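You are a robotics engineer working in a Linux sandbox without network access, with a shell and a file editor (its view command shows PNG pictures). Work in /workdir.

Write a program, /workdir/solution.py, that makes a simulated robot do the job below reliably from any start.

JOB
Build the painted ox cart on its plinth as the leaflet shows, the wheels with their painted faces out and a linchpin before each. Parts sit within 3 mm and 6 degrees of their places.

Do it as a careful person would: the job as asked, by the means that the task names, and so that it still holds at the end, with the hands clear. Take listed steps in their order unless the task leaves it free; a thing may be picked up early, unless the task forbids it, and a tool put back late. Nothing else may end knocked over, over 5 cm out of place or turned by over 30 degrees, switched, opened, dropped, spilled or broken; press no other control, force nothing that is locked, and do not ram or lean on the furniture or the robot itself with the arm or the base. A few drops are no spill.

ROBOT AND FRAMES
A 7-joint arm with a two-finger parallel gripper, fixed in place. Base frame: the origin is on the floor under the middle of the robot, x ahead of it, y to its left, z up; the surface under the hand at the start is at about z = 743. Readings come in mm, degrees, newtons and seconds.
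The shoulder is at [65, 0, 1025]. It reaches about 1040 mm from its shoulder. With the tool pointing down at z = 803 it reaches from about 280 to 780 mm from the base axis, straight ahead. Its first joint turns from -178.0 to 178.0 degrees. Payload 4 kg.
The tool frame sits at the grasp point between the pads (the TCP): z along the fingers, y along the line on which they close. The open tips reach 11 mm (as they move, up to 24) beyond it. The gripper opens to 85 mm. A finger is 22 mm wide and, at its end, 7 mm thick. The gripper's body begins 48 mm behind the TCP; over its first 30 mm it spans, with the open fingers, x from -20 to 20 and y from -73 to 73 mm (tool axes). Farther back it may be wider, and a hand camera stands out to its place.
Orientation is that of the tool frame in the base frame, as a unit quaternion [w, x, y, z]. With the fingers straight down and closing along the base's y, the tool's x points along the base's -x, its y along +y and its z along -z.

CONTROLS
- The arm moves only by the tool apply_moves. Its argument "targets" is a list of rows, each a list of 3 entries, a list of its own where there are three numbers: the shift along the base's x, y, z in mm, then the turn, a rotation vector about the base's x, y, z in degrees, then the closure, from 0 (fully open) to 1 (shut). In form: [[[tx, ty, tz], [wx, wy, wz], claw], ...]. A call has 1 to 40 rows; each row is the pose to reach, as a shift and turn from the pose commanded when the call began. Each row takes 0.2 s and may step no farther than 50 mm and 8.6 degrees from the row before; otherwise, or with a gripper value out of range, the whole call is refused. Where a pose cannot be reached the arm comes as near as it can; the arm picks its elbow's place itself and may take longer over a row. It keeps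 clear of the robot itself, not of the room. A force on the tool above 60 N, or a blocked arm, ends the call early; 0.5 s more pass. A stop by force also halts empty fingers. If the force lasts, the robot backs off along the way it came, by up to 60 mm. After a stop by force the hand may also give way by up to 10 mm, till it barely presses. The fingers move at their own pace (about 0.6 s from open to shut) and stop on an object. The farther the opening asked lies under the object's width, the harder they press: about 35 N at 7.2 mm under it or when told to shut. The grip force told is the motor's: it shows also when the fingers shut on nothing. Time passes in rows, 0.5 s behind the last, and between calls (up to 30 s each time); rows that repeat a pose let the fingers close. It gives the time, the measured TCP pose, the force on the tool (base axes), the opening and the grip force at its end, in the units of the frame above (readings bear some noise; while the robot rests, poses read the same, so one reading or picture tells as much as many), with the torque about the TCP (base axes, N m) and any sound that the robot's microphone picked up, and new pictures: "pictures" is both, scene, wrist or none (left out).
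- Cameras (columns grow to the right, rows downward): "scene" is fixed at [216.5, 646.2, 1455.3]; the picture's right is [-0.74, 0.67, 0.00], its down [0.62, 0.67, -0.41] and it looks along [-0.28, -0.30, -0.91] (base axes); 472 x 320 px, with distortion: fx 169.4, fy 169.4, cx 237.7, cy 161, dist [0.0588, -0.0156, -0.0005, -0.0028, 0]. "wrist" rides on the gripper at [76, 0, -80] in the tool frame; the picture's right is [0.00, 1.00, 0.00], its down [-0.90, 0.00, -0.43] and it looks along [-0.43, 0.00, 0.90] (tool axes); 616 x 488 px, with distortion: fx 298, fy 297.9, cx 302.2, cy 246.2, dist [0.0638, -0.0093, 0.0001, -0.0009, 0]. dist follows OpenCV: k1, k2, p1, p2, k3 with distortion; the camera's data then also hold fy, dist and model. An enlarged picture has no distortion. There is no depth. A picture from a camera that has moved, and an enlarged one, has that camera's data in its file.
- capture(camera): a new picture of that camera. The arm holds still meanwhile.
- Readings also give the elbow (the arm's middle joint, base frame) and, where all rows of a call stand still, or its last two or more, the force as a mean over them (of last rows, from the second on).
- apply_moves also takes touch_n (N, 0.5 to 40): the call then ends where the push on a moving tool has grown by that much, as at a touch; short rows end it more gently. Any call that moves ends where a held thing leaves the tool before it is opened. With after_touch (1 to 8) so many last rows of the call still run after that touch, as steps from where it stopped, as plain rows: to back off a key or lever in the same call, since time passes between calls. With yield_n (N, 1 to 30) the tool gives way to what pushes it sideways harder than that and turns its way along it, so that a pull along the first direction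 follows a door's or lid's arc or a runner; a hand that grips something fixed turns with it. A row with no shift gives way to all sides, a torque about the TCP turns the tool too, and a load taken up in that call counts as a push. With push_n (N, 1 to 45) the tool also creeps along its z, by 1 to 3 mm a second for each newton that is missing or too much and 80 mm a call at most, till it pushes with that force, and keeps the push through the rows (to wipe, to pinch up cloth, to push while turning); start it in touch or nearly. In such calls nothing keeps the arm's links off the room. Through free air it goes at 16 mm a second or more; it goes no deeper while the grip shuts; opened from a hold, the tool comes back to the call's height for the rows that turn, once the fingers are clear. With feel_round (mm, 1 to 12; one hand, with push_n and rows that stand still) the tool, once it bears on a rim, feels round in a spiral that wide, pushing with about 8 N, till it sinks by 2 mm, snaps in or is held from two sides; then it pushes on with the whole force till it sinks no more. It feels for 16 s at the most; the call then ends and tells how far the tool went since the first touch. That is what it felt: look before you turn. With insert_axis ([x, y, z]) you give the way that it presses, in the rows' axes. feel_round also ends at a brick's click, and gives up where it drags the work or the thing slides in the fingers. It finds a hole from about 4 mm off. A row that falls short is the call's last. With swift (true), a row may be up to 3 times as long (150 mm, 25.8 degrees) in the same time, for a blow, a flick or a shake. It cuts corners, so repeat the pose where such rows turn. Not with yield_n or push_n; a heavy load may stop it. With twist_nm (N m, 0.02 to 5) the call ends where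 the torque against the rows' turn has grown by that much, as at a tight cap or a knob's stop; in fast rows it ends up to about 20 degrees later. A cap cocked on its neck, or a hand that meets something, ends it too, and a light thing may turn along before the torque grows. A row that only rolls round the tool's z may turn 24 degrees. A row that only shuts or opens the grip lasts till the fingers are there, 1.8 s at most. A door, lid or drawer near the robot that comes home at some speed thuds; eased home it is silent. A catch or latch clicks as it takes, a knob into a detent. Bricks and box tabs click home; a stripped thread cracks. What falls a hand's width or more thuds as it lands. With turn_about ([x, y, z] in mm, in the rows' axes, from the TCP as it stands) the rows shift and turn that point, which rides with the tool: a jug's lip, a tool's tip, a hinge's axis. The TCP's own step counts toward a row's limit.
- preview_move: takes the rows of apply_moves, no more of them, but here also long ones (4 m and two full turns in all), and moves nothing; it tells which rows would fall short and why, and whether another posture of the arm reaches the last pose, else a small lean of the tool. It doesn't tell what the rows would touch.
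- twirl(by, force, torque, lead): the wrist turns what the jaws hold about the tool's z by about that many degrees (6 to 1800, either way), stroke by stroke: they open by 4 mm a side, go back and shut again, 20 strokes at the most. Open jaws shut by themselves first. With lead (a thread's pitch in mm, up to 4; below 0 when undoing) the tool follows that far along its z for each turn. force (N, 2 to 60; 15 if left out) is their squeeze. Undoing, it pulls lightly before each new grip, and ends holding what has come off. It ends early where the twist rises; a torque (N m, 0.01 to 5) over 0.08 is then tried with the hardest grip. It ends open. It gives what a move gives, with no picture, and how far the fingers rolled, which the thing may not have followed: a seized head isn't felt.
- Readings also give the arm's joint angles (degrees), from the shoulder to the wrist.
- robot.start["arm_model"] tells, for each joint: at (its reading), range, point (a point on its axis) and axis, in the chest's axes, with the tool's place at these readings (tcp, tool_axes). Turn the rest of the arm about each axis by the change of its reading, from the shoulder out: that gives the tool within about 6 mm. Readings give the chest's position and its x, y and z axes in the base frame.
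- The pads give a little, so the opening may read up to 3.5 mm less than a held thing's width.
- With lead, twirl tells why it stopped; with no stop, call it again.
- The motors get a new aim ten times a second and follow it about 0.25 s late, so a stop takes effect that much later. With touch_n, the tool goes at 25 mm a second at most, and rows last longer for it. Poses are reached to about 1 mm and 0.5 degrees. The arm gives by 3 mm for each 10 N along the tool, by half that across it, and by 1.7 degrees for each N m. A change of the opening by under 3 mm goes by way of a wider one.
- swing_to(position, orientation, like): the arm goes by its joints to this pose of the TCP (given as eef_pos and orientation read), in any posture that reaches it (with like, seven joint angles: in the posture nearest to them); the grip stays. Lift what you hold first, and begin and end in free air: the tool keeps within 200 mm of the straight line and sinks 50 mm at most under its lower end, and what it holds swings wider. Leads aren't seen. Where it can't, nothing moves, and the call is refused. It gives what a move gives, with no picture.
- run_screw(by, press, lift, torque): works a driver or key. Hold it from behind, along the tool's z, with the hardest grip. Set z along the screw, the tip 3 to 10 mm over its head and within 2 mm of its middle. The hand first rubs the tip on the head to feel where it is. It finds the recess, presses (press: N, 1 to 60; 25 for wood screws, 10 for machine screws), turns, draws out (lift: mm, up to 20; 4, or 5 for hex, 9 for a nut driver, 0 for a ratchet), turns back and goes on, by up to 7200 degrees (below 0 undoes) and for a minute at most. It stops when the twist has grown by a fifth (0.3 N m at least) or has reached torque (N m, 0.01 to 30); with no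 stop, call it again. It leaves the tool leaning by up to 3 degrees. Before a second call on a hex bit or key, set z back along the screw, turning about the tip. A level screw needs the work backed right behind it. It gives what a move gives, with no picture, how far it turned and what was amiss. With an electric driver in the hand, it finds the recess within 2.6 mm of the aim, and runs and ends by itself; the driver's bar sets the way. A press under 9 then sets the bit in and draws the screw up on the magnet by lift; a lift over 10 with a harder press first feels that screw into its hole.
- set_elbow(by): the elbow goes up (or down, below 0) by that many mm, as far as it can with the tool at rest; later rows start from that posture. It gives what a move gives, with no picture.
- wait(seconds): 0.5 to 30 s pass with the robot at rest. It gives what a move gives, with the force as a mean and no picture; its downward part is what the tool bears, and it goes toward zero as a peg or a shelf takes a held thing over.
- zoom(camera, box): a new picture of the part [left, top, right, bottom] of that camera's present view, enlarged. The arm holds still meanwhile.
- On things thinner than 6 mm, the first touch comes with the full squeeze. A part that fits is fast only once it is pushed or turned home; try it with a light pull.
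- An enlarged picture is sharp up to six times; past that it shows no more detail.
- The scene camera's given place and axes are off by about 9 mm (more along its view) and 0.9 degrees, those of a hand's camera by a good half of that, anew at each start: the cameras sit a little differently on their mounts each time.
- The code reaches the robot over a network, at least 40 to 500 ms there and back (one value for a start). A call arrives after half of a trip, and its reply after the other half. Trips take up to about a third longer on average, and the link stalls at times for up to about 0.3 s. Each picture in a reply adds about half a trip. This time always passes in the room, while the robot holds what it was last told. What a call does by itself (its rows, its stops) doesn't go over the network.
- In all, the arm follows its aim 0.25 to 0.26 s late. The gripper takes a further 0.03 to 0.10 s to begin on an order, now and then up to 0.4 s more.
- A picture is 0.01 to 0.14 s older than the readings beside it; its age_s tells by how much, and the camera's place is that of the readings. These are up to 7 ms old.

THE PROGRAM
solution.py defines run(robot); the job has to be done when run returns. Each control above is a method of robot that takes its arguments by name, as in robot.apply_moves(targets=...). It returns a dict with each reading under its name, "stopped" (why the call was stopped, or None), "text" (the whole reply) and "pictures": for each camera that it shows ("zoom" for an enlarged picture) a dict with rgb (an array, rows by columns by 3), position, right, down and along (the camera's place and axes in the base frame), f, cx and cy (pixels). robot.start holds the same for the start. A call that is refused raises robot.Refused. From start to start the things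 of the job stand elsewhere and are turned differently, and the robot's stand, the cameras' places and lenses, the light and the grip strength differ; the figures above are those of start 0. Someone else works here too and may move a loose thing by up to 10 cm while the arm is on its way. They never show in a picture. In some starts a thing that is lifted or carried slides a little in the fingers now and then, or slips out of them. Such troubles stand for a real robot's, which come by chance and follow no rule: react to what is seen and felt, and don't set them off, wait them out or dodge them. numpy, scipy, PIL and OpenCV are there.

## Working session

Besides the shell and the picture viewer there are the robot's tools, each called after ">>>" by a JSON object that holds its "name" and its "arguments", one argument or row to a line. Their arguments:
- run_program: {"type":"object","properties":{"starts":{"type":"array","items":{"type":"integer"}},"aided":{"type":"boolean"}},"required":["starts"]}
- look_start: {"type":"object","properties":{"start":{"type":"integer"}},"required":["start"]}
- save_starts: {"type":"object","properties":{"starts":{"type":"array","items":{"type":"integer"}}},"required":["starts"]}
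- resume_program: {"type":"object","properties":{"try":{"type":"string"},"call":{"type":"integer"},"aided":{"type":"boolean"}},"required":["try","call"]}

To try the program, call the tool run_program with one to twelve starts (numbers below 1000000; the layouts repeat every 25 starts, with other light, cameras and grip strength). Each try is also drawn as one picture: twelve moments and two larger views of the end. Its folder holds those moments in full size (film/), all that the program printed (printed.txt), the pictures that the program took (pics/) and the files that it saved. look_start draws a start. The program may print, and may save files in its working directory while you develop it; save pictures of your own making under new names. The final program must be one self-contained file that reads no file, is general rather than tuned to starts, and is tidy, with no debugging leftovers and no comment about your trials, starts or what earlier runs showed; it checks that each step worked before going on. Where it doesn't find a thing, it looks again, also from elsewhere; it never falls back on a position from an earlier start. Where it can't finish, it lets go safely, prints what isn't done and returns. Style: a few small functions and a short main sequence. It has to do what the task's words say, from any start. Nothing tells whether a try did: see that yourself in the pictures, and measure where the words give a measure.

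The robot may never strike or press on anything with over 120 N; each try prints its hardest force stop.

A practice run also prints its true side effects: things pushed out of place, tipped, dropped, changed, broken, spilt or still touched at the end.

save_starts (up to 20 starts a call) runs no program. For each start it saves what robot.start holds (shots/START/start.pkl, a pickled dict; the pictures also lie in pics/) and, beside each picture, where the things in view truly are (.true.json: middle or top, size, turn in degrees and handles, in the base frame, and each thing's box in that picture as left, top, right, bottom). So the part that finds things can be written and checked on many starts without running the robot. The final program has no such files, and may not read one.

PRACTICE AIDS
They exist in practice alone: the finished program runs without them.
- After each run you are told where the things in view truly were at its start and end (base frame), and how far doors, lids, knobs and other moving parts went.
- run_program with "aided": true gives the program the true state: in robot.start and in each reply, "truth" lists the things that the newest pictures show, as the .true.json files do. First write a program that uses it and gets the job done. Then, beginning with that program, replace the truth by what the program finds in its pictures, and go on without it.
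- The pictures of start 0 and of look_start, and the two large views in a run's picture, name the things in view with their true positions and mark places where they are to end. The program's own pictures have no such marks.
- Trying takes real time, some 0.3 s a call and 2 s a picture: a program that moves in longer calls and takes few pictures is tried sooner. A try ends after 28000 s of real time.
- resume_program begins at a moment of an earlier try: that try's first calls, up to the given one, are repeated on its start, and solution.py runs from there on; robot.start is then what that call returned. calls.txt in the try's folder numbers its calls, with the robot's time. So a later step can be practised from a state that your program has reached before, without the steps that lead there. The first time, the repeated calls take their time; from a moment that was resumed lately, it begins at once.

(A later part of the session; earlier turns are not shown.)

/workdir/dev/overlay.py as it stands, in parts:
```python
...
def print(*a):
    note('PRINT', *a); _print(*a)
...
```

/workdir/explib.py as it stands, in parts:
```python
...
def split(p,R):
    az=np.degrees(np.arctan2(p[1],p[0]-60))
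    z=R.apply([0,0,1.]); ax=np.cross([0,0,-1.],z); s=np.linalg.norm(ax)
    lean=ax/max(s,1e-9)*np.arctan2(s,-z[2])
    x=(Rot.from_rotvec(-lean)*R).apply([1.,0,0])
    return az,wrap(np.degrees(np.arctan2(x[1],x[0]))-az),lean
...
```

>>> {"name": "run_program", "arguments": {
  "starts": [7,2,15,1,4,6,9,10,11,14,19,22],
  "aided": true
}}

```text
start 7: the program ran to its end; ended at 562 s after 277 calls; force stops 0; side effects: none; picture: runs/021_start7/film.png
truly, at the start (base frame, mm): cart plinth middle [453.0, 227.0, 805.0], turned -43.0 degrees; cart axle middle [649.0, 53.0, 760.0], turned 123.0 degrees; cart pole middle [562.0, 155.0, 750.0], turned -44.0 degrees; cart bed middle [814.0, 69.0, 768.0], turned -126.0 degrees; cart wheel middle [267.0, 291.0, 804.0], turned 142.0 degrees; cart wheel middle [556.0, -2.0, 804.0], turned 145.0 degrees; linchpin middle [180.0, 307.0, 749.0], turned 58.0 degrees; linchpin middle [346.0, 378.0, 749.0], turned 3.0 degrees; grooved stake middle [80.0, 424.0, 796.0], turned -36.0 degrees; grooved stake middle [108.0, 463.0, 796.0], turned -36.0 degrees; grooved stake middle [118.0, 396.0, 796.0], turned -36.0 degrees; grooved stake middle [147.0, 435.0, 796.0], turned -36.0 degrees; long cart board middle [319.0, 574.0, 778.0], turned -55.0 degrees; short cart board middle [247.0, 523.0, 778.0], turned -55.0 degrees; long cart board middle [355.0, 600.0, 778.0], turned -55.0 degrees; short cart board middle [283.0, 549.0, 778.0], turned -55.0 degrees
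truly, at the end (base frame, mm): cart plinth middle [453.0, 227.0, 805.0], turned -43.0 degrees; cart axle middle [651.0, 50.0, 760.0], turned 122.0 degrees; cart pole middle [565.0, 150.0, 750.0], turned -44.0 degrees; cart bed middle [814.0, 69.0, 768.0], turned -126.0 degrees; cart wheel middle [267.0, 291.0, 804.0], turned 142.0 degrees; cart wheel middle [556.0, -2.0, 804.0], turned 145.0 degrees; linchpin middle [180.0, 307.0, 749.0], turned 58.0 degrees; linchpin middle [346.0, 378.0, 749.0], turned 3.0 degrees; grooved stake middle [80.0, 424.0, 796.0], turned -36.0 degrees; grooved stake middle [108.0, 463.0, 796.0], turned -36.0 degrees; grooved stake middle [118.0, 396.0, 796.0], turned -36.0 degrees; grooved stake middle [147.0, 435.0, 796.0], turned -36.0 degrees; long cart board middle [319.0, 574.0, 778.0], turned -55.0 degrees; short cart board middle [247.0, 523.0, 778.0], turned -55.0 degrees; long cart board middle [355.0, 600.0, 778.0], turned -55.0 degrees; short cart board middle [283.0, 549.0, 778.0], turned -55.0 degrees

start 2: the program ran to its end; ended at 427 s after 255 calls; force stops 4, the hardest at 66 N; side effects: none; picture: runs/021_start2/film.png
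truly, at the start (base frame, mm): cart plinth middle [455.0, -60.0, 805.0], turned -88.0 degrees; cart axle middle [490.0, -371.0, 760.0], turned -95.0 degrees; cart pole middle [522.0, -226.0, 750.0], turned -94.0 degrees; cart bed middle [601.0, -421.0, 768.0], turned -170.0 degrees; cart wheel middle [339.0, 110.0, 804.0], turned 78.0 degrees; cart wheel middle [380.0, -336.0, 804.0], turned 107.0 degrees; linchpin middle [442.0, 60.0, 749.0], turned -81.0 degrees; linchpin middle [667.0, 20.0, 749.0], turned -1.0 degrees; grooved stake middle [348.0, 312.0, 796.0], turned -71.0 degrees; grooved stake middle [393.0, 328.0, 796.0], turned -71.0 degrees; grooved stake middle [363.0, 266.0, 796.0], turned -71.0 degrees; grooved stake middle [409.0, 282.0, 796.0], turned -71.0 degrees; long cart board middle [599.0, 283.0, 778.0], turned -92.0 degrees; short cart board middle [511.0, 285.0, 778.0], turned -92.0 degrees; long cart board middle [643.0, 282.0, 778.0], turned -92.0 degrees; short cart board middle [555.0, 284.0, 778.0], turned -92.0 degrees
truly, at the end (base frame, mm): cart plinth middle [455.0, -60.0, 805.0], turned -88.0 degrees; cart axle middle [507.0, -394.0, 753.0], turned -91.0 degrees; cart pole middle [529.0, -224.0, 751.0], turned -94.0 degrees; cart bed middle [530.0, -202.0, 780.0], turned -90.0 degrees; cart wheel middle [339.0, 110.0, 804.0], turned 78.0 degrees; cart wheel middle [380.0, -336.0, 804.0], turned 107.0 degrees; grooved stake middle [348.0, 312.0, 796.0], turned -71.0 degrees; grooved stake middle [393.0, 328.0, 796.0], turned -71.0 degrees; grooved stake middle [363.0, 266.0, 796.0], turned -71.0 degrees; grooved stake middle [409.0, 282.0, 796.0], turned -71.0 degrees; long cart board middle [599.0, 283.0, 778.0], turned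 -92.0 degrees; short cart board middle [511.0, 285.0, 778.0], turned -92.0 degrees; long cart board middle [643.0, 282.0, 778.0], turned -92.0 degrees; short cart board middle [555.0, 284.0, 778.0], turned -92.0 degrees; ox yoke middle [616.0, 69.0, 755.0], turned -177.0 degrees; wheel rest middle [379.0, -333.0, 755.0], turned -73.0 degrees

start 15: the program ran to its end; ended at 409 s after 243 calls; force stops 0; side effects: ox bed is still touched; picture: runs/021_start15/film.png
truly, at the start (base frame, mm): cart plinth middle [508.0, -76.0, 805.0], turned -84.0 degrees; cart axle middle [715.0, -422.0, 760.0], turned 73.0 degrees; cart pole middle [427.0, -210.0, 750.0], turned -92.0 degrees; cart bed middle [465.0, -496.0, 768.0], turned -47.0 degrees; cart wheel middle [350.0, 78.0, 804.0], turned 90.0 degrees; cart wheel middle [413.0, -336.0, 804.0], turned 103.0 degrees; linchpin middle [339.0, 140.0, 749.0], turned -152.0 degrees; linchpin middle [711.0, 168.0, 749.0], turned 167.0 degrees; grooved stake middle [309.0, 301.0, 796.0], turned -79.0 degrees; grooved stake middle [357.0, 311.0, 796.0], turned -79.0 degrees; grooved stake middle [319.0, 254.0, 796.0], turned -79.0 degrees; grooved stake middle [366.0, 264.0, 796.0], turned -79.0 degrees; long cart board middle [562.0, 239.0, 778.0], turned -97.0 degrees; short cart board middle [475.0, 249.0, 778.0], turned -97.0 degrees; long cart board middle [606.0, 234.0, 778.0], turned -97.0 degrees; short cart board middle [518.0, 244.0, 778.0], turned -97.0 degrees
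truly, at the end (base frame, mm): cart plinth middle [509.0, -76.0, 805.0], turned -84.0 degrees; cart axle middle [715.0, -422.0, 760.0], turned 73.0 degrees; cart pole middle [427.0, -206.0, 750.0], turned -90.0 degrees; cart bed middle [423.0, -208.0, 788.0], turned 90.0 degrees; cart wheel middle [350.0, 78.0, 804.0], turned 90.0 degrees; cart wheel middle [412.0, -334.0, 805.0], turned -92.0 degrees; linchpin middle [339.0, 140.0, 749.0], turned -152.0 degrees; linchpin middle [711.0, 168.0, 749.0], turned 167.0 degrees; grooved stake middle [309.0, 301.0, 796.0], turned -79.0 degrees; grooved stake middle [357.0, 311.0, 796.0], turned -79.0 degrees; grooved stake middle [319.0, 254.0, 796.0], turned -79.0 degrees; grooved stake middle [366.0, 264.0, 796.0], turned -79.0 degrees; long cart board middle [562.0, 239.0, 778.0], turned -97.0 degrees; short cart board middle [475.0, 249.0, 778.0], turned -97.0 degrees; long cart board middle [606.0, 234.0, 778.0], turned -97.0 degrees; short cart board middle [518.0, 244.0, 778.0], turned -97.0 degrees

start 1: the program ran to its end; ended at 487 s after 267 calls; force stops 0; side effects: none; picture: runs/021_start1/film.png
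truly, at the start (base frame, mm): cart plinth middle [430.0, 288.0, 805.0], turned -45.0 degrees; cart axle middle [650.0, 248.0, 760.0], turned 43.0 degrees; cart pole middle [589.0, 256.0, 750.0], turned -48.0 degrees; cart bed middle [796.0, 61.0, 768.0], turned 26.0 degrees; cart wheel middle [276.0, 351.0, 804.0], turned 149.0 degrees; cart wheel middle [573.0, 52.0, 804.0], turned 169.0 degrees; linchpin middle [39.0, 556.0, 749.0], turned 99.0 degrees; linchpin middle [221.0, 263.0, 749.0], turned 134.0 degrees; grooved stake middle [76.0, 453.0, 796.0], turned -35.0 degrees; grooved stake middle [104.0, 492.0, 796.0], turned -35.0 degrees; grooved stake middle [116.0, 425.0, 796.0], turned -35.0 degrees; grooved stake middle [143.0, 465.0, 796.0], turned -35.0 degrees; long cart board middle [326.0, 640.0, 778.0], turned -15.0 degrees; short cart board middle [304.0, 555.0, 778.0], turned -15.0 degrees; long cart board middle [338.0, 683.0, 778.0], turned -15.0 degrees; short cart board middle [315.0, 598.0, 778.0], turned -15.0 degrees
truly, at the end (base frame, mm): cart plinth middle [430.0, 288.0, 805.0], turned -45.0 degrees; cart axle middle [621.0, 185.0, 753.0], turned 7.0 degrees; cart pole middle [591.0, 257.0, 750.0], turned -48.0 degrees; cart bed middle [796.0, 61.0, 768.0], turned 26.0 degrees; cart wheel middle [276.0, 351.0, 804.0], turned 149.0 degrees; cart wheel middle [573.0, 52.0, 804.0], turned 169.0 degrees; linchpin middle [39.0, 556.0, 749.0], turned 99.0 degrees; linchpin middle [221.0, 263.0, 749.0], turned 134.0 degrees; grooved stake middle [76.0, 453.0, 796.0], turned -35.0 degrees; grooved stake middle [104.0, 492.0, 796.0], turned -35.0 degrees; grooved stake middle [116.0, 425.0, 796.0], turned -35.0 degrees; grooved stake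 middle [143.0, 465.0, 796.0], turned -35.0 degrees; long cart board middle [326.0, 640.0, 778.0], turned -15.0 degrees; short cart board middle [304.0, 555.0, 778.0], turned -15.0 degrees; long cart board middle [338.0, 683.0, 778.0], turned -15.0 degrees; short cart board middle [315.0, 598.0, 778.0], turned -15.0 degrees

start 4: the program ran to its end; ended at 428 s after 243 calls; force stops 1, the hardest at 64 N; side effects: none; picture: runs/021_start4/film.png
truly, at the start (base frame, mm): cart plinth middle [394.0, 394.0, 805.0], turned -45.0 degrees; cart axle middle [627.0, 273.0, 760.0], turned 55.0 degrees; cart pole middle [514.0, 320.0, 750.0], turned -36.0 degrees; cart bed middle [661.0, 136.0, 768.0], turned 148.0 degrees; cart wheel middle [182.0, 444.0, 804.0], turned 131.0 degrees; cart wheel middle [481.0, 159.0, 804.0], turned 132.0 degrees; linchpin middle [339.0, 547.0, 749.0], turned -25.0 degrees; linchpin middle [213.0, 378.0, 749.0], turned -160.0 degrees; grooved stake middle [15.0, 589.0, 796.0], turned -36.0 degrees; grooved stake middle [43.0, 627.0, 796.0], turned -36.0 degrees; grooved stake middle [54.0, 560.0, 796.0], turned -36.0 degrees; grooved stake middle [82.0, 599.0, 796.0], turned -36.0 degrees; long cart board middle [275.0, 710.0, 778.0], turned -15.0 degrees; short cart board middle [253.0, 625.0, 778.0], turned -15.0 degrees; long cart board middle [286.0, 752.0, 778.0], turned -15.0 degrees; short cart board middle [264.0, 667.0, 778.0], turned -15.0 degrees
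truly, at the end (base frame, mm): cart plinth middle [394.0, 394.0, 805.0], turned -45.0 degrees; cart axle middle [628.0, 275.0, 760.0], turned 55.0 degrees; cart pole middle [500.0, 334.0, 750.0], turned -40.0 degrees; cart bed middle [525.0, 324.0, 779.0], turned 139.0 degrees; cart wheel middle [182.0, 444.0, 804.0], turned 131.0 degrees; cart wheel middle [481.0, 159.0, 804.0], turned 132.0 degrees; linchpin middle [339.0, 547.0, 749.0], turned -25.0 degrees; linchpin middle [213.0, 378.0, 749.0], turned -160.0 degrees; grooved stake middle [15.0, 589.0, 796.0], turned -36.0 degrees; grooved stake middle [43.0, 627.0, 796.0], turned -36.0 degrees; grooved stake middle [54.0, 560.0, 796.0], turned -36.0 degrees; grooved stake middle [82.0, 599.0, 796.0], turned -36.0 degrees; long cart board middle [275.0, 710.0, 778.0], turned -15.0 degrees; short cart board middle [253.0, 625.0, 778.0], turned -15.0 degrees; long cart board middle [286.0, 752.0, 778.0], turned -15.0 degrees; short cart board middle [264.0, 667.0, 778.0], turned -15.0 degrees

start 6: the program ran to its end; ended at 404 s after 243 calls; force stops 1, the hardest at 62 N; side effects: none; picture: runs/021_start6/film.png
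truly, at the start (base frame, mm): cart plinth middle [441.0, -75.0, 805.0], turned -91.0 degrees; cart axle middle [395.0, -372.0, 760.0], turned 179.0 degrees; cart pole middle [519.0, -212.0, 750.0], turned -97.0 degrees; cart bed middle [493.0, -536.0, 768.0], turned -90.0 degrees; cart wheel middle [350.0, 78.0, 804.0], turned 90.0 degrees; cart wheel middle [388.0, -303.0, 804.0], turned 89.0 degrees; linchpin middle [392.0, 141.0, 749.0], turned -35.0 degrees; linchpin middle [703.0, 131.0, 749.0], turned 47.0 degrees; grooved stake middle [324.0, 303.0, 796.0], turned -81.0 degrees; grooved stake middle [372.0, 311.0, 796.0], turned -81.0 degrees; grooved stake middle [332.0, 256.0, 796.0], turned -81.0 degrees; grooved stake middle [379.0, 263.0, 796.0], turned -81.0 degrees; long cart board middle [548.0, 181.0, 778.0], turned -83.0 degrees; short cart board middle [460.0, 171.0, 778.0], turned -83.0 degrees; long cart board middle [591.0, 186.0, 778.0], turned -83.0 degrees; short cart board middle [504.0, 176.0, 778.0], turned -83.0 degrees
truly, at the end (base frame, mm): cart plinth middle [441.0, -76.0, 805.0], turned -93.0 degrees; cart axle middle [367.0, -462.0, 760.0], turned 178.0 degrees; cart pole middle [524.0, -203.0, 750.0], turned -97.0 degrees; cart bed middle [528.0, -226.0, 779.0], turned -101.0 degrees; cart wheel middle [350.0, 78.0, 804.0], turned 90.0 degrees; cart wheel middle [388.0, -301.0, 804.0], turned 130.0 degrees; linchpin middle [392.0, 141.0, 749.0], turned -35.0 degrees; linchpin middle [703.0, 131.0, 749.0], turned 47.0 degrees; grooved stake middle [324.0, 303.0, 796.0], turned -81.0 degrees; grooved stake middle [372.0, 311.0, 796.0], turned -81.0 degrees; grooved stake middle [332.0, 256.0, 796.0], turned -81.0 degrees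; grooved stake middle [379.0, 263.0, 796.0], turned -81.0 degrees; long cart board middle [548.0, 181.0, 778.0], turned -83.0 degrees; short cart board middle [460.0, 171.0, 778.0], turned -83.0 degrees; long cart board middle [591.0, 186.0, 778.0], turned -83.0 degrees; short cart board middle [504.0, 176.0, 778.0], turned -83.0 degrees

start 9: the program ran to its end; ended at 506 s after 251 calls; force stops 0; side effects: ox axle is still touched; picture: runs/021_start9/film.png
truly, at the start (base frame, mm): cart plinth middle [496.0, 285.0, 805.0], turned -46.0 degrees; cart axle middle [716.0, 197.0, 760.0], turned 55.0 degrees; cart pole middle [641.0, 196.0, 750.0], turned -44.0 degrees; cart bed middle [691.0, -35.0, 768.0], turned -53.0 degrees; cart wheel middle [286.0, 313.0, 804.0], turned 123.0 degrees; cart wheel middle [558.0, -5.0, 804.0], turned 135.0 degrees; linchpin middle [240.0, 201.0, 749.0], turned -179.0 degrees; linchpin middle [223.0, 451.0, 749.0], turned -147.0 degrees; grooved stake middle [109.0, 399.0, 796.0], turned -37.0 degrees; grooved stake middle [138.0, 437.0, 796.0], turned -37.0 degrees; grooved stake middle [147.0, 370.0, 796.0], turned -37.0 degrees; grooved stake middle [176.0, 408.0, 796.0], turned -37.0 degrees; long cart board middle [313.0, 596.0, 778.0], turned -72.0 degrees; short cart board middle [230.0, 568.0, 778.0], turned -72.0 degrees; long cart board middle [355.0, 610.0, 778.0], turned -72.0 degrees; short cart board middle [271.0, 582.0, 778.0], turned -72.0 degrees
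truly, at the end (base frame, mm): cart plinth middle [495.0, 287.0, 805.0], turned -46.0 degrees; cart axle middle [750.0, 180.0, 760.0], turned 60.0 degrees; cart pole middle [688.0, 162.0, 750.0], turned -42.0 degrees; cart bed middle [698.0, 279.0, 768.0], turned -42.0 degrees; cart wheel middle [286.0, 313.0, 804.0], turned 123.0 degrees; cart wheel middle [558.0, -5.0, 804.0], turned 135.0 degrees; grooved stake middle [109.0, 399.0, 796.0], turned -37.0 degrees; grooved stake middle [147.0, 370.0, 796.0], turned -37.0 degrees; grooved stake middle [176.0, 408.0, 796.0], turned -37.0 degrees; long cart board middle [313.0, 596.0, 778.0], turned -72.0 degrees; short cart board middle [230.0, 568.0, 778.0], turned -72.0 degrees; long cart board middle [355.0, 610.0, 778.0], turned -72.0 degrees; short cart board middle [271.0, 582.0, 778.0], turned -72.0 degrees; ox yoke middle [595.0, 535.0, 755.0], turned -3.0 degrees; wheel rest middle [556.0, -3.0, 755.0], turned -45.0 degrees; leaflet middle [910.0, 337.0, 876.0], turned -42.0 degrees

start 10: the program ran to its end; ended at 317 s after 206 calls; force stops 2, the hardest at 61 N; side effects: none; picture: runs/021_start10/film.png
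truly, at the start (base frame, mm): cart plinth middle [470.0, 349.0, 805.0], turned -52.0 degrees; cart axle middle [655.0, 258.0, 760.0], turned 45.0 degrees; cart pole middle [572.0, 241.0, 750.0], turned -40.0 degrees; cart bed middle [740.0, 91.0, 768.0], turned -65.0 degrees; cart wheel middle [245.0, 373.0, 804.0], turned 140.0 degrees; cart wheel middle [539.0, 95.0, 804.0], turned 140.0 degrees; linchpin middle [340.0, 528.0, 749.0], turned 114.0 degrees; linchpin middle [347.0, 448.0, 749.0], turned 175.0 degrees; grooved stake middle [94.0, 460.0, 796.0], turned -43.0 degrees; grooved stake middle [126.0, 495.0, 796.0], turned -43.0 degrees; grooved stake middle [129.0, 428.0, 796.0], turned -43.0 degrees; grooved stake middle [161.0, 463.0, 796.0], turned -43.0 degrees; long cart board middle [264.0, 646.0, 778.0], turned -39.0 degrees; short cart board middle [209.0, 577.0, 778.0], turned -39.0 degrees; long cart board middle [291.0, 680.0, 778.0], turned -39.0 degrees; short cart board middle [236.0, 612.0, 778.0], turned -39.0 degrees
truly, at the end (base frame, mm): cart plinth middle [470.0, 350.0, 805.0], turned -51.0 degrees; cart axle middle [714.0, 232.0, 760.0], turned 56.0 degrees; cart pole middle [586.0, 242.0, 750.0], turned -35.0 degrees; cart bed middle [628.0, 223.0, 776.0], turned -35.0 degrees; cart wheel middle [245.0, 373.0, 804.0], turned 140.0 degrees; cart wheel middle [535.0, 90.0, 804.0], turned 56.0 degrees; linchpin middle [340.0, 528.0, 749.0], turned 114.0 degrees; linchpin middle [347.0, 448.0, 749.0], turned 175.0 degrees; grooved stake middle [94.0, 460.0, 796.0], turned -43.0 degrees; grooved stake middle [126.0, 495.0, 796.0], turned -43.0 degrees; grooved stake middle [129.0, 428.0, 796.0], turned -43.0 degrees; grooved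 stake middle [161.0, 463.0, 796.0], turned -43.0 degrees; long cart board middle [264.0, 646.0, 778.0], turned -39.0 degrees; short cart board middle [209.0, 577.0, 778.0], turned -39.0 degrees; long cart board middle [291.0, 680.0, 778.0], turned -39.0 degrees; short cart board middle [236.0, 612.0, 778.0], turned -39.0 degrees

start 11: the program ran to its end; ended at 468 s after 257 calls; force stops 0; side effects: none; picture: runs/021_start11/film.png
truly, at the start (base frame, mm): cart plinth middle [434.0, 342.0, 805.0], turned 132.0 degrees; cart axle middle [674.0, 280.0, 760.0], turned -137.0 degrees; cart pole middle [521.0, 245.0, 750.0], turned -45.0 degrees; cart bed middle [636.0, -15.0, 768.0], turned -80.0 degrees; cart wheel middle [170.0, 362.0, 804.0], turned 126.0 degrees; cart wheel middle [533.0, 115.0, 804.0], turned 128.0 degrees; linchpin middle [287.0, 399.0, 749.0], turned -179.0 degrees; linchpin middle [-10.0, 550.0, 749.0], turned 123.0 degrees; grooved stake middle [23.0, 481.0, 796.0], turned -53.0 degrees; grooved stake middle [61.0, 511.0, 796.0], turned -53.0 degrees; grooved stake middle [52.0, 443.0, 796.0], turned -53.0 degrees; grooved stake middle [90.0, 472.0, 796.0], turned -53.0 degrees; long cart board middle [211.0, 631.0, 778.0], turned -68.0 degrees; short cart board middle [130.0, 598.0, 778.0], turned -68.0 degrees; long cart board middle [252.0, 647.0, 778.0], turned -68.0 degrees; short cart board middle [170.0, 614.0, 778.0], turned -68.0 degrees
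truly, at the end (base frame, mm): cart plinth middle [435.0, 341.0, 805.0], turned 133.0 degrees; cart axle middle [686.0, 272.0, 760.0], turned -118.0 degrees; cart pole middle [502.0, 268.0, 750.0], turned -46.0 degrees; cart bed middle [544.0, 224.0, 776.0], turned -53.0 degrees; cart wheel middle [170.0, 362.0, 804.0], turned 126.0 degrees; cart wheel middle [545.0, 98.0, 804.0], turned 38.0 degrees; linchpin middle [287.0, 399.0, 749.0], turned -179.0 degrees; linchpin middle [-10.0, 550.0, 749.0], turned 123.0 degrees; grooved stake middle [23.0, 481.0, 796.0], turned -53.0 degrees; grooved stake middle [61.0, 511.0, 796.0], turned -53.0 degrees; grooved stake middle [52.0, 443.0, 796.0], turned -53.0 degrees; grooved stake middle [90.0, 472.0, 796.0], turned -53.0 degrees; long cart board middle [211.0, 631.0, 778.0], turned -68.0 degrees; short cart board middle [130.0, 598.0, 778.0], turned -68.0 degrees; long cart board middle [252.0, 647.0, 778.0], turned -68.0 degrees; short cart board middle [170.0, 614.0, 778.0], turned -68.0 degrees

start 14: the program ran to its end; ended at 544 s after 288 calls; force stops 0; side effects: none; picture: runs/021_start14/film.png
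truly, at the start (base frame, mm): cart plinth middle [402.0, 298.0, 805.0], turned 134.0 degrees; cart axle middle [657.0, 178.0, 760.0], turned 54.0 degrees; cart pole middle [510.0, 155.0, 750.0], turned -35.0 degrees; cart bed middle [769.0, 71.0, 768.0], turned 137.0 degrees; cart wheel middle [268.0, 368.0, 804.0], turned 131.0 degrees; cart wheel middle [536.0, 33.0, 804.0], turned 158.0 degrees; linchpin middle [176.0, 673.0, 749.0], turned 19.0 degrees; linchpin middle [325.0, 683.0, 749.0], turned 27.0 degrees; grooved stake middle [80.0, 470.0, 796.0], turned -54.0 degrees; grooved stake middle [119.0, 498.0, 796.0], turned -54.0 degrees; grooved stake middle [107.0, 431.0, 796.0], turned -54.0 degrees; grooved stake middle [147.0, 459.0, 796.0], turned -54.0 degrees; long cart board middle [270.0, 573.0, 778.0], turned -52.0 degrees; short cart board middle [201.0, 519.0, 778.0], turned -52.0 degrees; long cart board middle [304.0, 601.0, 778.0], turned -52.0 degrees; short cart board middle [235.0, 546.0, 778.0], turned -52.0 degrees
truly, at the end (base frame, mm): cart plinth middle [402.0, 298.0, 805.0], turned 134.0 degrees; cart axle middle [656.0, 179.0, 760.0], turned 54.0 degrees; cart pole middle [509.0, 155.0, 750.0], turned -35.0 degrees; cart bed middle [769.0, 71.0, 768.0], turned 137.0 degrees; cart wheel middle [268.0, 368.0, 804.0], turned 131.0 degrees; cart wheel middle [536.0, 33.0, 804.0], turned 158.0 degrees; linchpin middle [176.0, 673.0, 749.0], turned 19.0 degrees; linchpin middle [325.0, 683.0, 749.0], turned 27.0 degrees; grooved stake middle [80.0, 470.0, 796.0], turned -54.0 degrees; grooved stake middle [119.0, 498.0, 796.0], turned -54.0 degrees; grooved stake middle [107.0, 431.0, 796.0], turned -54.0 degrees; grooved stake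 middle [147.0, 459.0, 796.0], turned -54.0 degrees; long cart board middle [270.0, 573.0, 778.0], turned -52.0 degrees; short cart board middle [201.0, 519.0, 778.0], turned -52.0 degrees; long cart board middle [304.0, 601.0, 778.0], turned -52.0 degrees; short cart board middle [235.0, 546.0, 778.0], turned -52.0 degrees

start 19: the program ran to its end; ended at 557 s after 289 calls; force stops 0; side effects: none; picture: runs/021_start19/film.png
truly, at the start (base frame, mm): cart plinth middle [398.0, 286.0, 805.0], turned 135.0 degrees; cart axle middle [661.0, 213.0, 760.0], turned 47.0 degrees; cart pole middle [577.0, 233.0, 750.0], turned -32.0 degrees; cart bed middle [786.0, 31.0, 768.0], turned -31.0 degrees; cart wheel middle [230.0, 321.0, 804.0], turned 135.0 degrees; cart wheel middle [540.0, 9.0, 804.0], turned 133.0 degrees; linchpin middle [140.0, 340.0, 749.0], turned -141.0 degrees; linchpin middle [91.0, 573.0, 749.0], turned -100.0 degrees; grooved stake middle [102.0, 468.0, 796.0], turned -27.0 degrees; grooved stake middle [124.0, 511.0, 796.0], turned -27.0 degrees; grooved stake middle [145.0, 446.0, 796.0], turned -27.0 degrees; grooved stake middle [166.0, 489.0, 796.0], turned -27.0 degrees; long cart board middle [325.0, 584.0, 778.0], turned -36.0 degrees; short cart board middle [273.0, 512.0, 778.0], turned -36.0 degrees; long cart board middle [350.0, 620.0, 778.0], turned -36.0 degrees; short cart board middle [299.0, 548.0, 778.0], turned -36.0 degrees
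truly, at the end (base frame, mm): cart plinth middle [398.0, 286.0, 805.0], turned 135.0 degrees; cart axle middle [660.0, 214.0, 760.0], turned 47.0 degrees; cart pole middle [578.0, 236.0, 750.0], turned -32.0 degrees; cart bed middle [786.0, 31.0, 768.0], turned -31.0 degrees; cart wheel middle [230.0, 321.0, 804.0], turned 135.0 degrees; cart wheel middle [540.0, 9.0, 804.0], turned 133.0 degrees; grooved stake middle [102.0, 468.0, 796.0], turned -27.0 degrees; grooved stake middle [124.0, 511.0, 796.0], turned -27.0 degrees; grooved stake middle [145.0, 446.0, 796.0], turned -27.0 degrees; grooved stake middle [166.0, 489.0, 796.0], turned -27.0 degrees; long cart board middle [325.0, 584.0, 778.0], turned -36.0 degrees; short cart board middle [273.0, 512.0, 778.0], turned -36.0 degrees; long cart board middle [350.0, 620.0, 778.0], turned -36.0 degrees; short cart board middle [299.0, 548.0, 778.0], turned -36.0 degrees; ox yoke middle [558.0, 538.0, 755.0], turned -113.0 degrees; wheel rest middle [538.0, 11.0, 755.0], turned -47.0 degrees

start 22: the program ran to its end; ended at 506 s after 254 calls; force stops 3, the hardest at 68 N; side effects: none; picture: runs/021_start22/film.png
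truly, at the start (base frame, mm): cart plinth middle [466.0, 12.0, 805.0], turned 95.0 degrees; cart axle middle [575.0, -213.0, 760.0], turned 7.0 degrees; cart pole middle [499.0, -137.0, 750.0], turned -89.0 degrees; cart bed middle [587.0, -347.0, 768.0], turned 171.0 degrees; cart wheel middle [380.0, 168.0, 804.0], turned 87.0 degrees; cart wheel middle [383.0, -256.0, 804.0], turned 85.0 degrees; linchpin middle [410.0, 457.0, 749.0], turned 117.0 degrees; linchpin middle [430.0, 236.0, 749.0], turned -112.0 degrees; grooved stake middle [363.0, 395.0, 796.0], turned -96.0 degrees; grooved stake middle [411.0, 389.0, 796.0], turned -96.0 degrees; grooved stake middle [358.0, 347.0, 796.0], turned -96.0 degrees; grooved stake middle [406.0, 342.0, 796.0], turned -96.0 degrees; long cart board middle [682.0, 312.0, 778.0], turned -108.0 degrees; short cart board middle [598.0, 338.0, 778.0], turned -108.0 degrees; long cart board middle [724.0, 299.0, 778.0], turned -108.0 degrees; short cart board middle [640.0, 325.0, 778.0], turned -108.0 degrees
truly, at the end (base frame, mm): cart plinth middle [465.0, 15.0, 805.0], turned 95.0 degrees; cart axle middle [578.0, -217.0, 760.0], turned 7.0 degrees; cart pole middle [510.0, -141.0, 751.0], turned -88.0 degrees; cart bed middle [511.0, -122.0, 780.0], turned -85.0 degrees; cart wheel middle [380.0, 168.0, 804.0], turned 87.0 degrees; cart wheel middle [383.0, -256.0, 804.0], turned 85.0 degrees; grooved stake middle [363.0, 395.0, 796.0], turned -96.0 degrees; grooved stake middle [411.0, 389.0, 796.0], turned -96.0 degrees; grooved stake middle [358.0, 347.0, 796.0], turned -96.0 degrees; grooved stake middle [406.0, 342.0, 796.0], turned -96.0 degrees; long cart board middle [682.0, 312.0, 778.0], turned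 -108.0 degrees; long cart board middle [724.0, 299.0, 778.0], turned -108.0 degrees; ox yoke middle [729.0, 153.0, 755.0], turned 3.0 degrees; wheel rest middle [384.0, -253.0, 755.0], turned -95.0 degrees; leaflet middle [809.0, -230.0, 876.0], turned -94.0 degrees; wheel rest middle [380.0, 165.0, 755.0], turned -93.0 degrees
```

```bash
cd /workdir; ls -la --time-style=full-iso runs/021_*/slips.txt | awk '{print $7,$9}' | cut -c1-8,19- | tr '\n' ' '; echo; python - <<'E'
import glob,re
for f in sorted(glob.glob('/workdir/runs/021_*/slips.txt')):
    L=open(f).read().splitlines(); print(f.split('/')[-2],len(L),'cycles')
    for i,l in enumerate(L):
        v=[[float(x) for x in m.split(',')] for m in re.findall(r'\(\[([^\]]*)\]',l)]
        if 'DROP' in l or 'ERR' in l or any(max(map(abs,x))>2.5 for x in v): print('  ',i,l.replace('cart ','').replace('.0','').replace('the held thing left the tool','LEFT')[:150])
E
```

```text
00:12:48 runs/021_start1/slips.txt 00:09:28 runs/021_start10/slips.txt 00:11:54 runs/021_start11/slips.txt 00:13:55 runs/021_start14/slips.txt 00:12:30 runs/021_start15/slips.txt 00:12:58 runs/021_start19/slips.txt 00:11:51 runs/021_start2/slips.txt 00:13:48 runs/021_start22/slips.txt 00:11:14 runs/021_start4/slips.txt 00:12:17 runs/021_start6/slips.txt 00:12:41 runs/021_start7/slips.txt 00:11:26 runs/021_start9/slips.txt 
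021_start1 16 cycles
   3 pole tip3 w16.3 DROP at 3.4s z41 w0.1 stopped in row 3: the held thing left th -> [[589, 256, 750], 0, [743, 757]]
   8 axle tip5 w20.1 | 9s ([-0, -0, -0], 0, 0) DROP at 12.4s z140 w0.1 stopped in row 9: the held thing left th -> [[635, 236, 760], 0, [743, 777]]
   10 axle tip17 w20 DROP at 4.5s z141 w0 stopped in row 6: the held thing left th -> [[633, 235, 760], 0, [743, 777]]
   12 axle tip5 w20 DROP at 4.5s z141 w0 stopped in row 6: the held thing left th -> [[621, 185, 753], 90, [743, 763]]
021_start10 15 cycles
   2 pole tip3 w40 | 8s ([0, -0, 90], 0, 0) | 13s ([1, -1, 90], 0, 0)
   3 ERR a move was stopped: stopped in row 3: LEFT; the commanded pose is now the measured one
   4 bed tip38 w44.8 | 9s ([1, 1, 2], 7, -1) | 13s ([1, 0, 6], 6, -1)
   5 pole tip3 w42.4 | 8s ([2, 4, 85], 0, 0) | 13s ([2, 5, 84], 0, 0)
   6 ERR a move was stopped: stopped in row 5: LEFT; the commanded pose is now the measured one
   7 pole tip3 w0.3 DROP at 2.7s z62 w0.3 stopped in row 9: the force on the tool  -> [[585, 236, 750], 0, [743, 757]]
   8 axle tip17 w0.1 DROP at 1.1s z19 w0.1 stopped in row 3: the held thing left th -> [[691, 248, 760], 0, [743, 777]]
   9 pole tip3 w0 DROP at 1.8s z60 w0 stopped in row 6: the held thing left th -> [[585, 237, 750], 0, [743, 757]]
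   10 axle tip5 w19.9 DROP at 3.9s z139 w0 stopped in row 1: the held thing left th -> [[693, 246, 760], 0, [743, 777]]
   11 pole tip3 w0 DROP at 2.8s z61 w0 stopped in row 10: the force on the tool -> [[592, 236, 750], 1, [743, 757]]
   13 pole tip3 w0 | 9s ([3, 1, 78], 0, 0) | 14s ([3, 1, 78], 0, 0)
021_start11 16 cycles
   2 pole tip3 w39.6 | 8s ([1, -1, 104], 0, 0) | 14s ([1, -1, 104], 0, 0)
   3 ERR a move was stopped: stopped in row 3: LEFT; the commanded pose is now the measured one
   4 bed tip38 w39.9 | 9s ([1, -0, -5], 1, 0) | 15s ([1, -0, -5], 1, 0)
   5 pole tip3 w40.2 | 9s ([1, 0, 95], 0, 0) | 14s ([1, -1, 94], 0, 0)
   6 ERR a move was stopped: stopped in row 3: LEFT; the commanded pose is now the measured one
   7 pole tip3 w0.1 | 10s ([4, 5, 80], 0, 0) | 15s ([4, 5, 80], 0, 0)
   9 pole tip3 w0 | 9s ([1, 1, 90], 2, 0) | 15s ([2, 2, 90], 2, 0)
   11 pole tip3 w0 | 8s ([1, -3, 111], 2, -1) | 14s ([1, -3, 113], 2, -1)
   13 pole tip3 w0 | 8s ([2, -5, 112], 1, -1) | 13s ([1, -5, 113], 1, -1)
   15 pole tip3 w0.1 | 8s ([1, -5, 112], 7, -2) | 13s ([2, -5, 112], 7, -2)
021_start14 16 cycles
021_start15 14 cycles
   0 bed tip20 w39.6 | 9s ([1, 0, 6], 0, 0) | 14s ([1, 0, 7], 0, 0)
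   1 pole tip3 w40 | 9s ([-0, 1, 97], 0, 0) | 14s ([-0, 1, 95], 0, 0)
   2 bed tip38 w39.9 | 9s ([1, -1, -5], 1, 0) | 14s ([1, -0, -4], 1, 0)
   3 pole tip3 w40 | 9s ([-1, -0, 95], 0, 0) | 14s ([-0, 1, 94], 0, 0)
   4 pole tip3 w40.1 | 8s ([0, -0, 99], 0, 0) | 14s ([1, 0, 99], 0, 0)
   5 pole tip3 w40.3 | 9s ([1, 0, 101], 0, 0) | 14s ([0, 0, 101], 0, 0)
   6 pole tip3 w40.3 | 8s ([0, 1, 102], 0, 0) | 14s ([1, -0, 102], 0, 0)
   7 pole tip3 w39.9 | 8s ([0, -1, 100], 0, 0) | 14s ([0, -1, 100], 0, 0)
   8 pole tip3 w39.8 | 8s ([-1, -1, 100], 0, 0) | 14s ([-0, -2, 100], 0, 0)
   9 pole tip3 w39.8 | 8s ([-0, -2, 101], 0, 0) | 14s ([0, -1, 103], 0, 0)
   10 pole tip3 w39.8 | 8s ([-0, 2, 102], 0, 0) | 14s ([0, 2, 102], 0, 0)
   11 pole tip3 w39.8 | 8s ([1, -0, 103], 0, 0) | 13s ([0, -1, 104], 0, 0)
   12 pole tip3 w39.8 | 8s ([1, 0, 104], 0, 0) | 14s ([1, 1, 104], 0, 0)
   13 pole tip3 w39.8 | 9s ([1, 1, 101], 0, 0) | 14s ([2, -1, 101], 0, 0)
021_start19 16 cycles
021_start2 16 cycles
   2 pole tip3 w40.2 | 7s ([-0, 1, 109], 0, 0) | 12s ([-1, -0, 109], 0, 0)
   5 pole tip3 w39.9 | 8s ([1, 1, 105], 0, 0) | 12s ([0, 1, 104], 0, 0)
   6 axle tip5 w20.2 | 8s ([-1, -0, -0], 0, 0) | 13s ([0, -0, 4], 0, 0)
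   7 pole tip3 w0.1 DROP at 2.4s z61 w0.1 stopped in row 9: the force on the tool  -> [[523, -227, 750], 1, [743, 757]]
   9 pole tip3 w0 DROP at 2.5s z61 w0 stopped in row 10: the force on the tool -> [[525, -226, 750], 2, [743, 757]]
   10 axle tip5 w12.5 | 8s ([88, 1, 0], 0, 0) | 13s ([25, -3, 132], 5, 1) DROP at 14.2s z127 w0.2 stopped in row 2: the held thing left th -> [[497, -394, 7
   11 pole tip3 w0 DROP at 1.8s z61 w0 stopped in row 6: the held thing left th -> [[527, -225, 750], 3, [743, 758]]
   13 pole tip3 w0 DROP at 2.2s z61 w0 stopped in row 8: the force on the tool  -> [[528, -225, 750], 2, [743, 757]]
   15 pole tip3 w0 DROP at 2.4s z61 w0 stopped in row 9: the force on the tool  -> [[529, -225, 750], 1, [743, 757]]
021_start22 16 cycles
   2 pole tip3 w39.9 | 9s ([-1, -1, 109], 0, 0) | 14s ([-1, -1, 110], 0, 0)
   4 bed tip38 w40.1 | 10s ([-0, 3, -1], 1, 0) | 16s ([-0, 3, 0], 1, 0)
   5 pole tip3 w40 | 9s ([-1, -0, 99], 0, 0) | 15s ([0, -1, 99], 0, 0)
   7 pole tip3 w0.1 DROP at 2.6s z62 w0.1 stopped in row 9: the force on the tool  -> [[502, -142, 750], 3, [743, 758]]
   9 pole tip3 w30 DROP at 1.4s z39 w31 stopped in row 3: the held thing left th -> [[503, -142, 750], 1, [743, 757]]
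   11 pole tip3 w27.7 DROP at 1.4s z44 w27.7 stopped in row 3: the held thing left th -> [[504, -140, 750], 1, [743, 757]]
   13 pole tip3 w0 DROP at 2.6s z61 w0 stopped in row 9: the force on the tool  -> [[506, -139, 750], 2, [743, 757]]
   15 pole tip3 w0.1 DROP at 2.6s z61 w0.1 stopped in row 9: the force on the tool  -> [[509, -142, 750], 3, [743, 758]]
021_start4 16 cycles
   2 pole tip3 w39.7 | 8s ([-1, 1, 105], 0, 0) | 14s ([-1, 1, 107], 0, 0)
   3 ERR a move was stopped: stopped in row 3: LEFT; the commanded pose is now the measured one
   4 bed tip38 w39.9 | 9s ([1, -1, -4], 1, 0) | 14s ([1, -1, -4], 1, 0)
   5 pole tip3 w40 | 9s ([-2, -1, 94], 0, 0) | 14s ([-0, -2, 94], 0, 0)
   6 ERR a move was stopped: stopped in row 3: LEFT; the commanded pose is now the measured one
   7 pole tip3 w0 DROP at 2.7s z61 w0 stopped in row 10: the force on the tool -> [[501, 333, 751], 11, [743, 760]]
021_start6 16 cycles
   2 pole tip3 w39.9 | 8s ([2, -1, 105], 0, 0) | 12s ([2, -1, 105], 0, 0)
   3 ERR a move was stopped: stopped in row 3: LEFT; the commanded pose is now the measured one
   4 bed tip38 w39.9 | 9s ([0, 0, -3], 1, 0) | 13s ([1, -0, -3], 1, 0)
   5 pole tip3 w40.1 | 8s ([1, 0, 98], 0, 0) | 13s ([1, -0, 99], 0, 0)
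   6 ERR a move was stopped: stopped in row 3: LEFT; the commanded pose is now the measured one
   7 pole tip3 w0 DROP at 2.5s z61 w0 stopped in row 10: the force on the tool -> [[523, -206, 751], 10, [743, 759]]
   9 axle tip5 w20.3 | 8s ([0, 0, 0], 0, 0) | 13s ([0, -0, 3], 0, 0)
   10 axle tip17 w0.1 | 8s ([-26, 90, 140], 0, -1) | 14s ([-27, 90, 139], 0, -1)
   15 axle tip5 w19.9 | 8s ([0, 0, 3], 0, 0) | 13s ([1, -0, 3], 0, 0)
021_start7 16 cycles
   0 axle tip5 w19.8 | 9s ([0, 0, 2], 0, 0) | 15s ([-0, 1, 3], 0, 0)
   11 pole tip3 w16.1 DROP at 3s z25 w0 stopped in row 1: the held thing left th -> [[564, 153, 750], 0, [743, 757]]
   13 pole tip3 w16.1 DROP at 3s z27 w0.1 stopped in row 1: the held thing left th -> [[565, 151, 750], 0, [743, 757]]
021_start9 16 cycles
   2 pole tip3 w40 | 10s ([-1, -1, 91], 0, 0) | 16s ([-1, 0, 91], 0, 0)
   3 ERR a move was stopped: stopped in row 3: LEFT; the commanded pose is now the measured one
   4 bed tip38 w45.7 | 10s ([1, 2, 5], 1, 0) | 16s ([2, 1, 5], 1, 0)
   5 pole tip3 w42.6 | 10s ([1, 2, 87], 0, 0) | 16s ([1, 3, 86], 0, 0)
   6 ERR a move was stopped: stopped in row 3: LEFT; the commanded pose is now the measured one
   7 pole tip3 w0 | 10s ([3, 1, 82], 0, 1) | 17s ([2, 0, 82], 0, 1)
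   9 pole tip3 w0 | 11s ([4, 3, 83], 0, 0) | 18s ([4, 4, 84], 0, 0)
   10 pole tip3 w0.2 | 10s ([1, -0, 92], 1, -2) | 17s ([1, 0, 92], 1, -2)
   11 pole tip3 w0 | 9s ([-0, 5, 112], 8, 0) | 15s ([1, 5, 112], 8, 0)
   12 pole tip3 w0 | 9s ([1, 5, 111], 8, 0) | 15s ([-0, 7, 110], 8, 0)
   13 pole tip3 w0 | 9s ([1, 7, 113], 8, 0) | 16s ([2, 8, 112], 8, 0)
   14 pole tip3 w0.1 | 9s ([2, 8, 113], 7, 2) | 15s ([1, 9, 113], 7, 2)
   15 pole tip3 w0 | 9s ([1, -0, 109], 0, 1) | 16s ([1, -1, 111], 0, 1)
```

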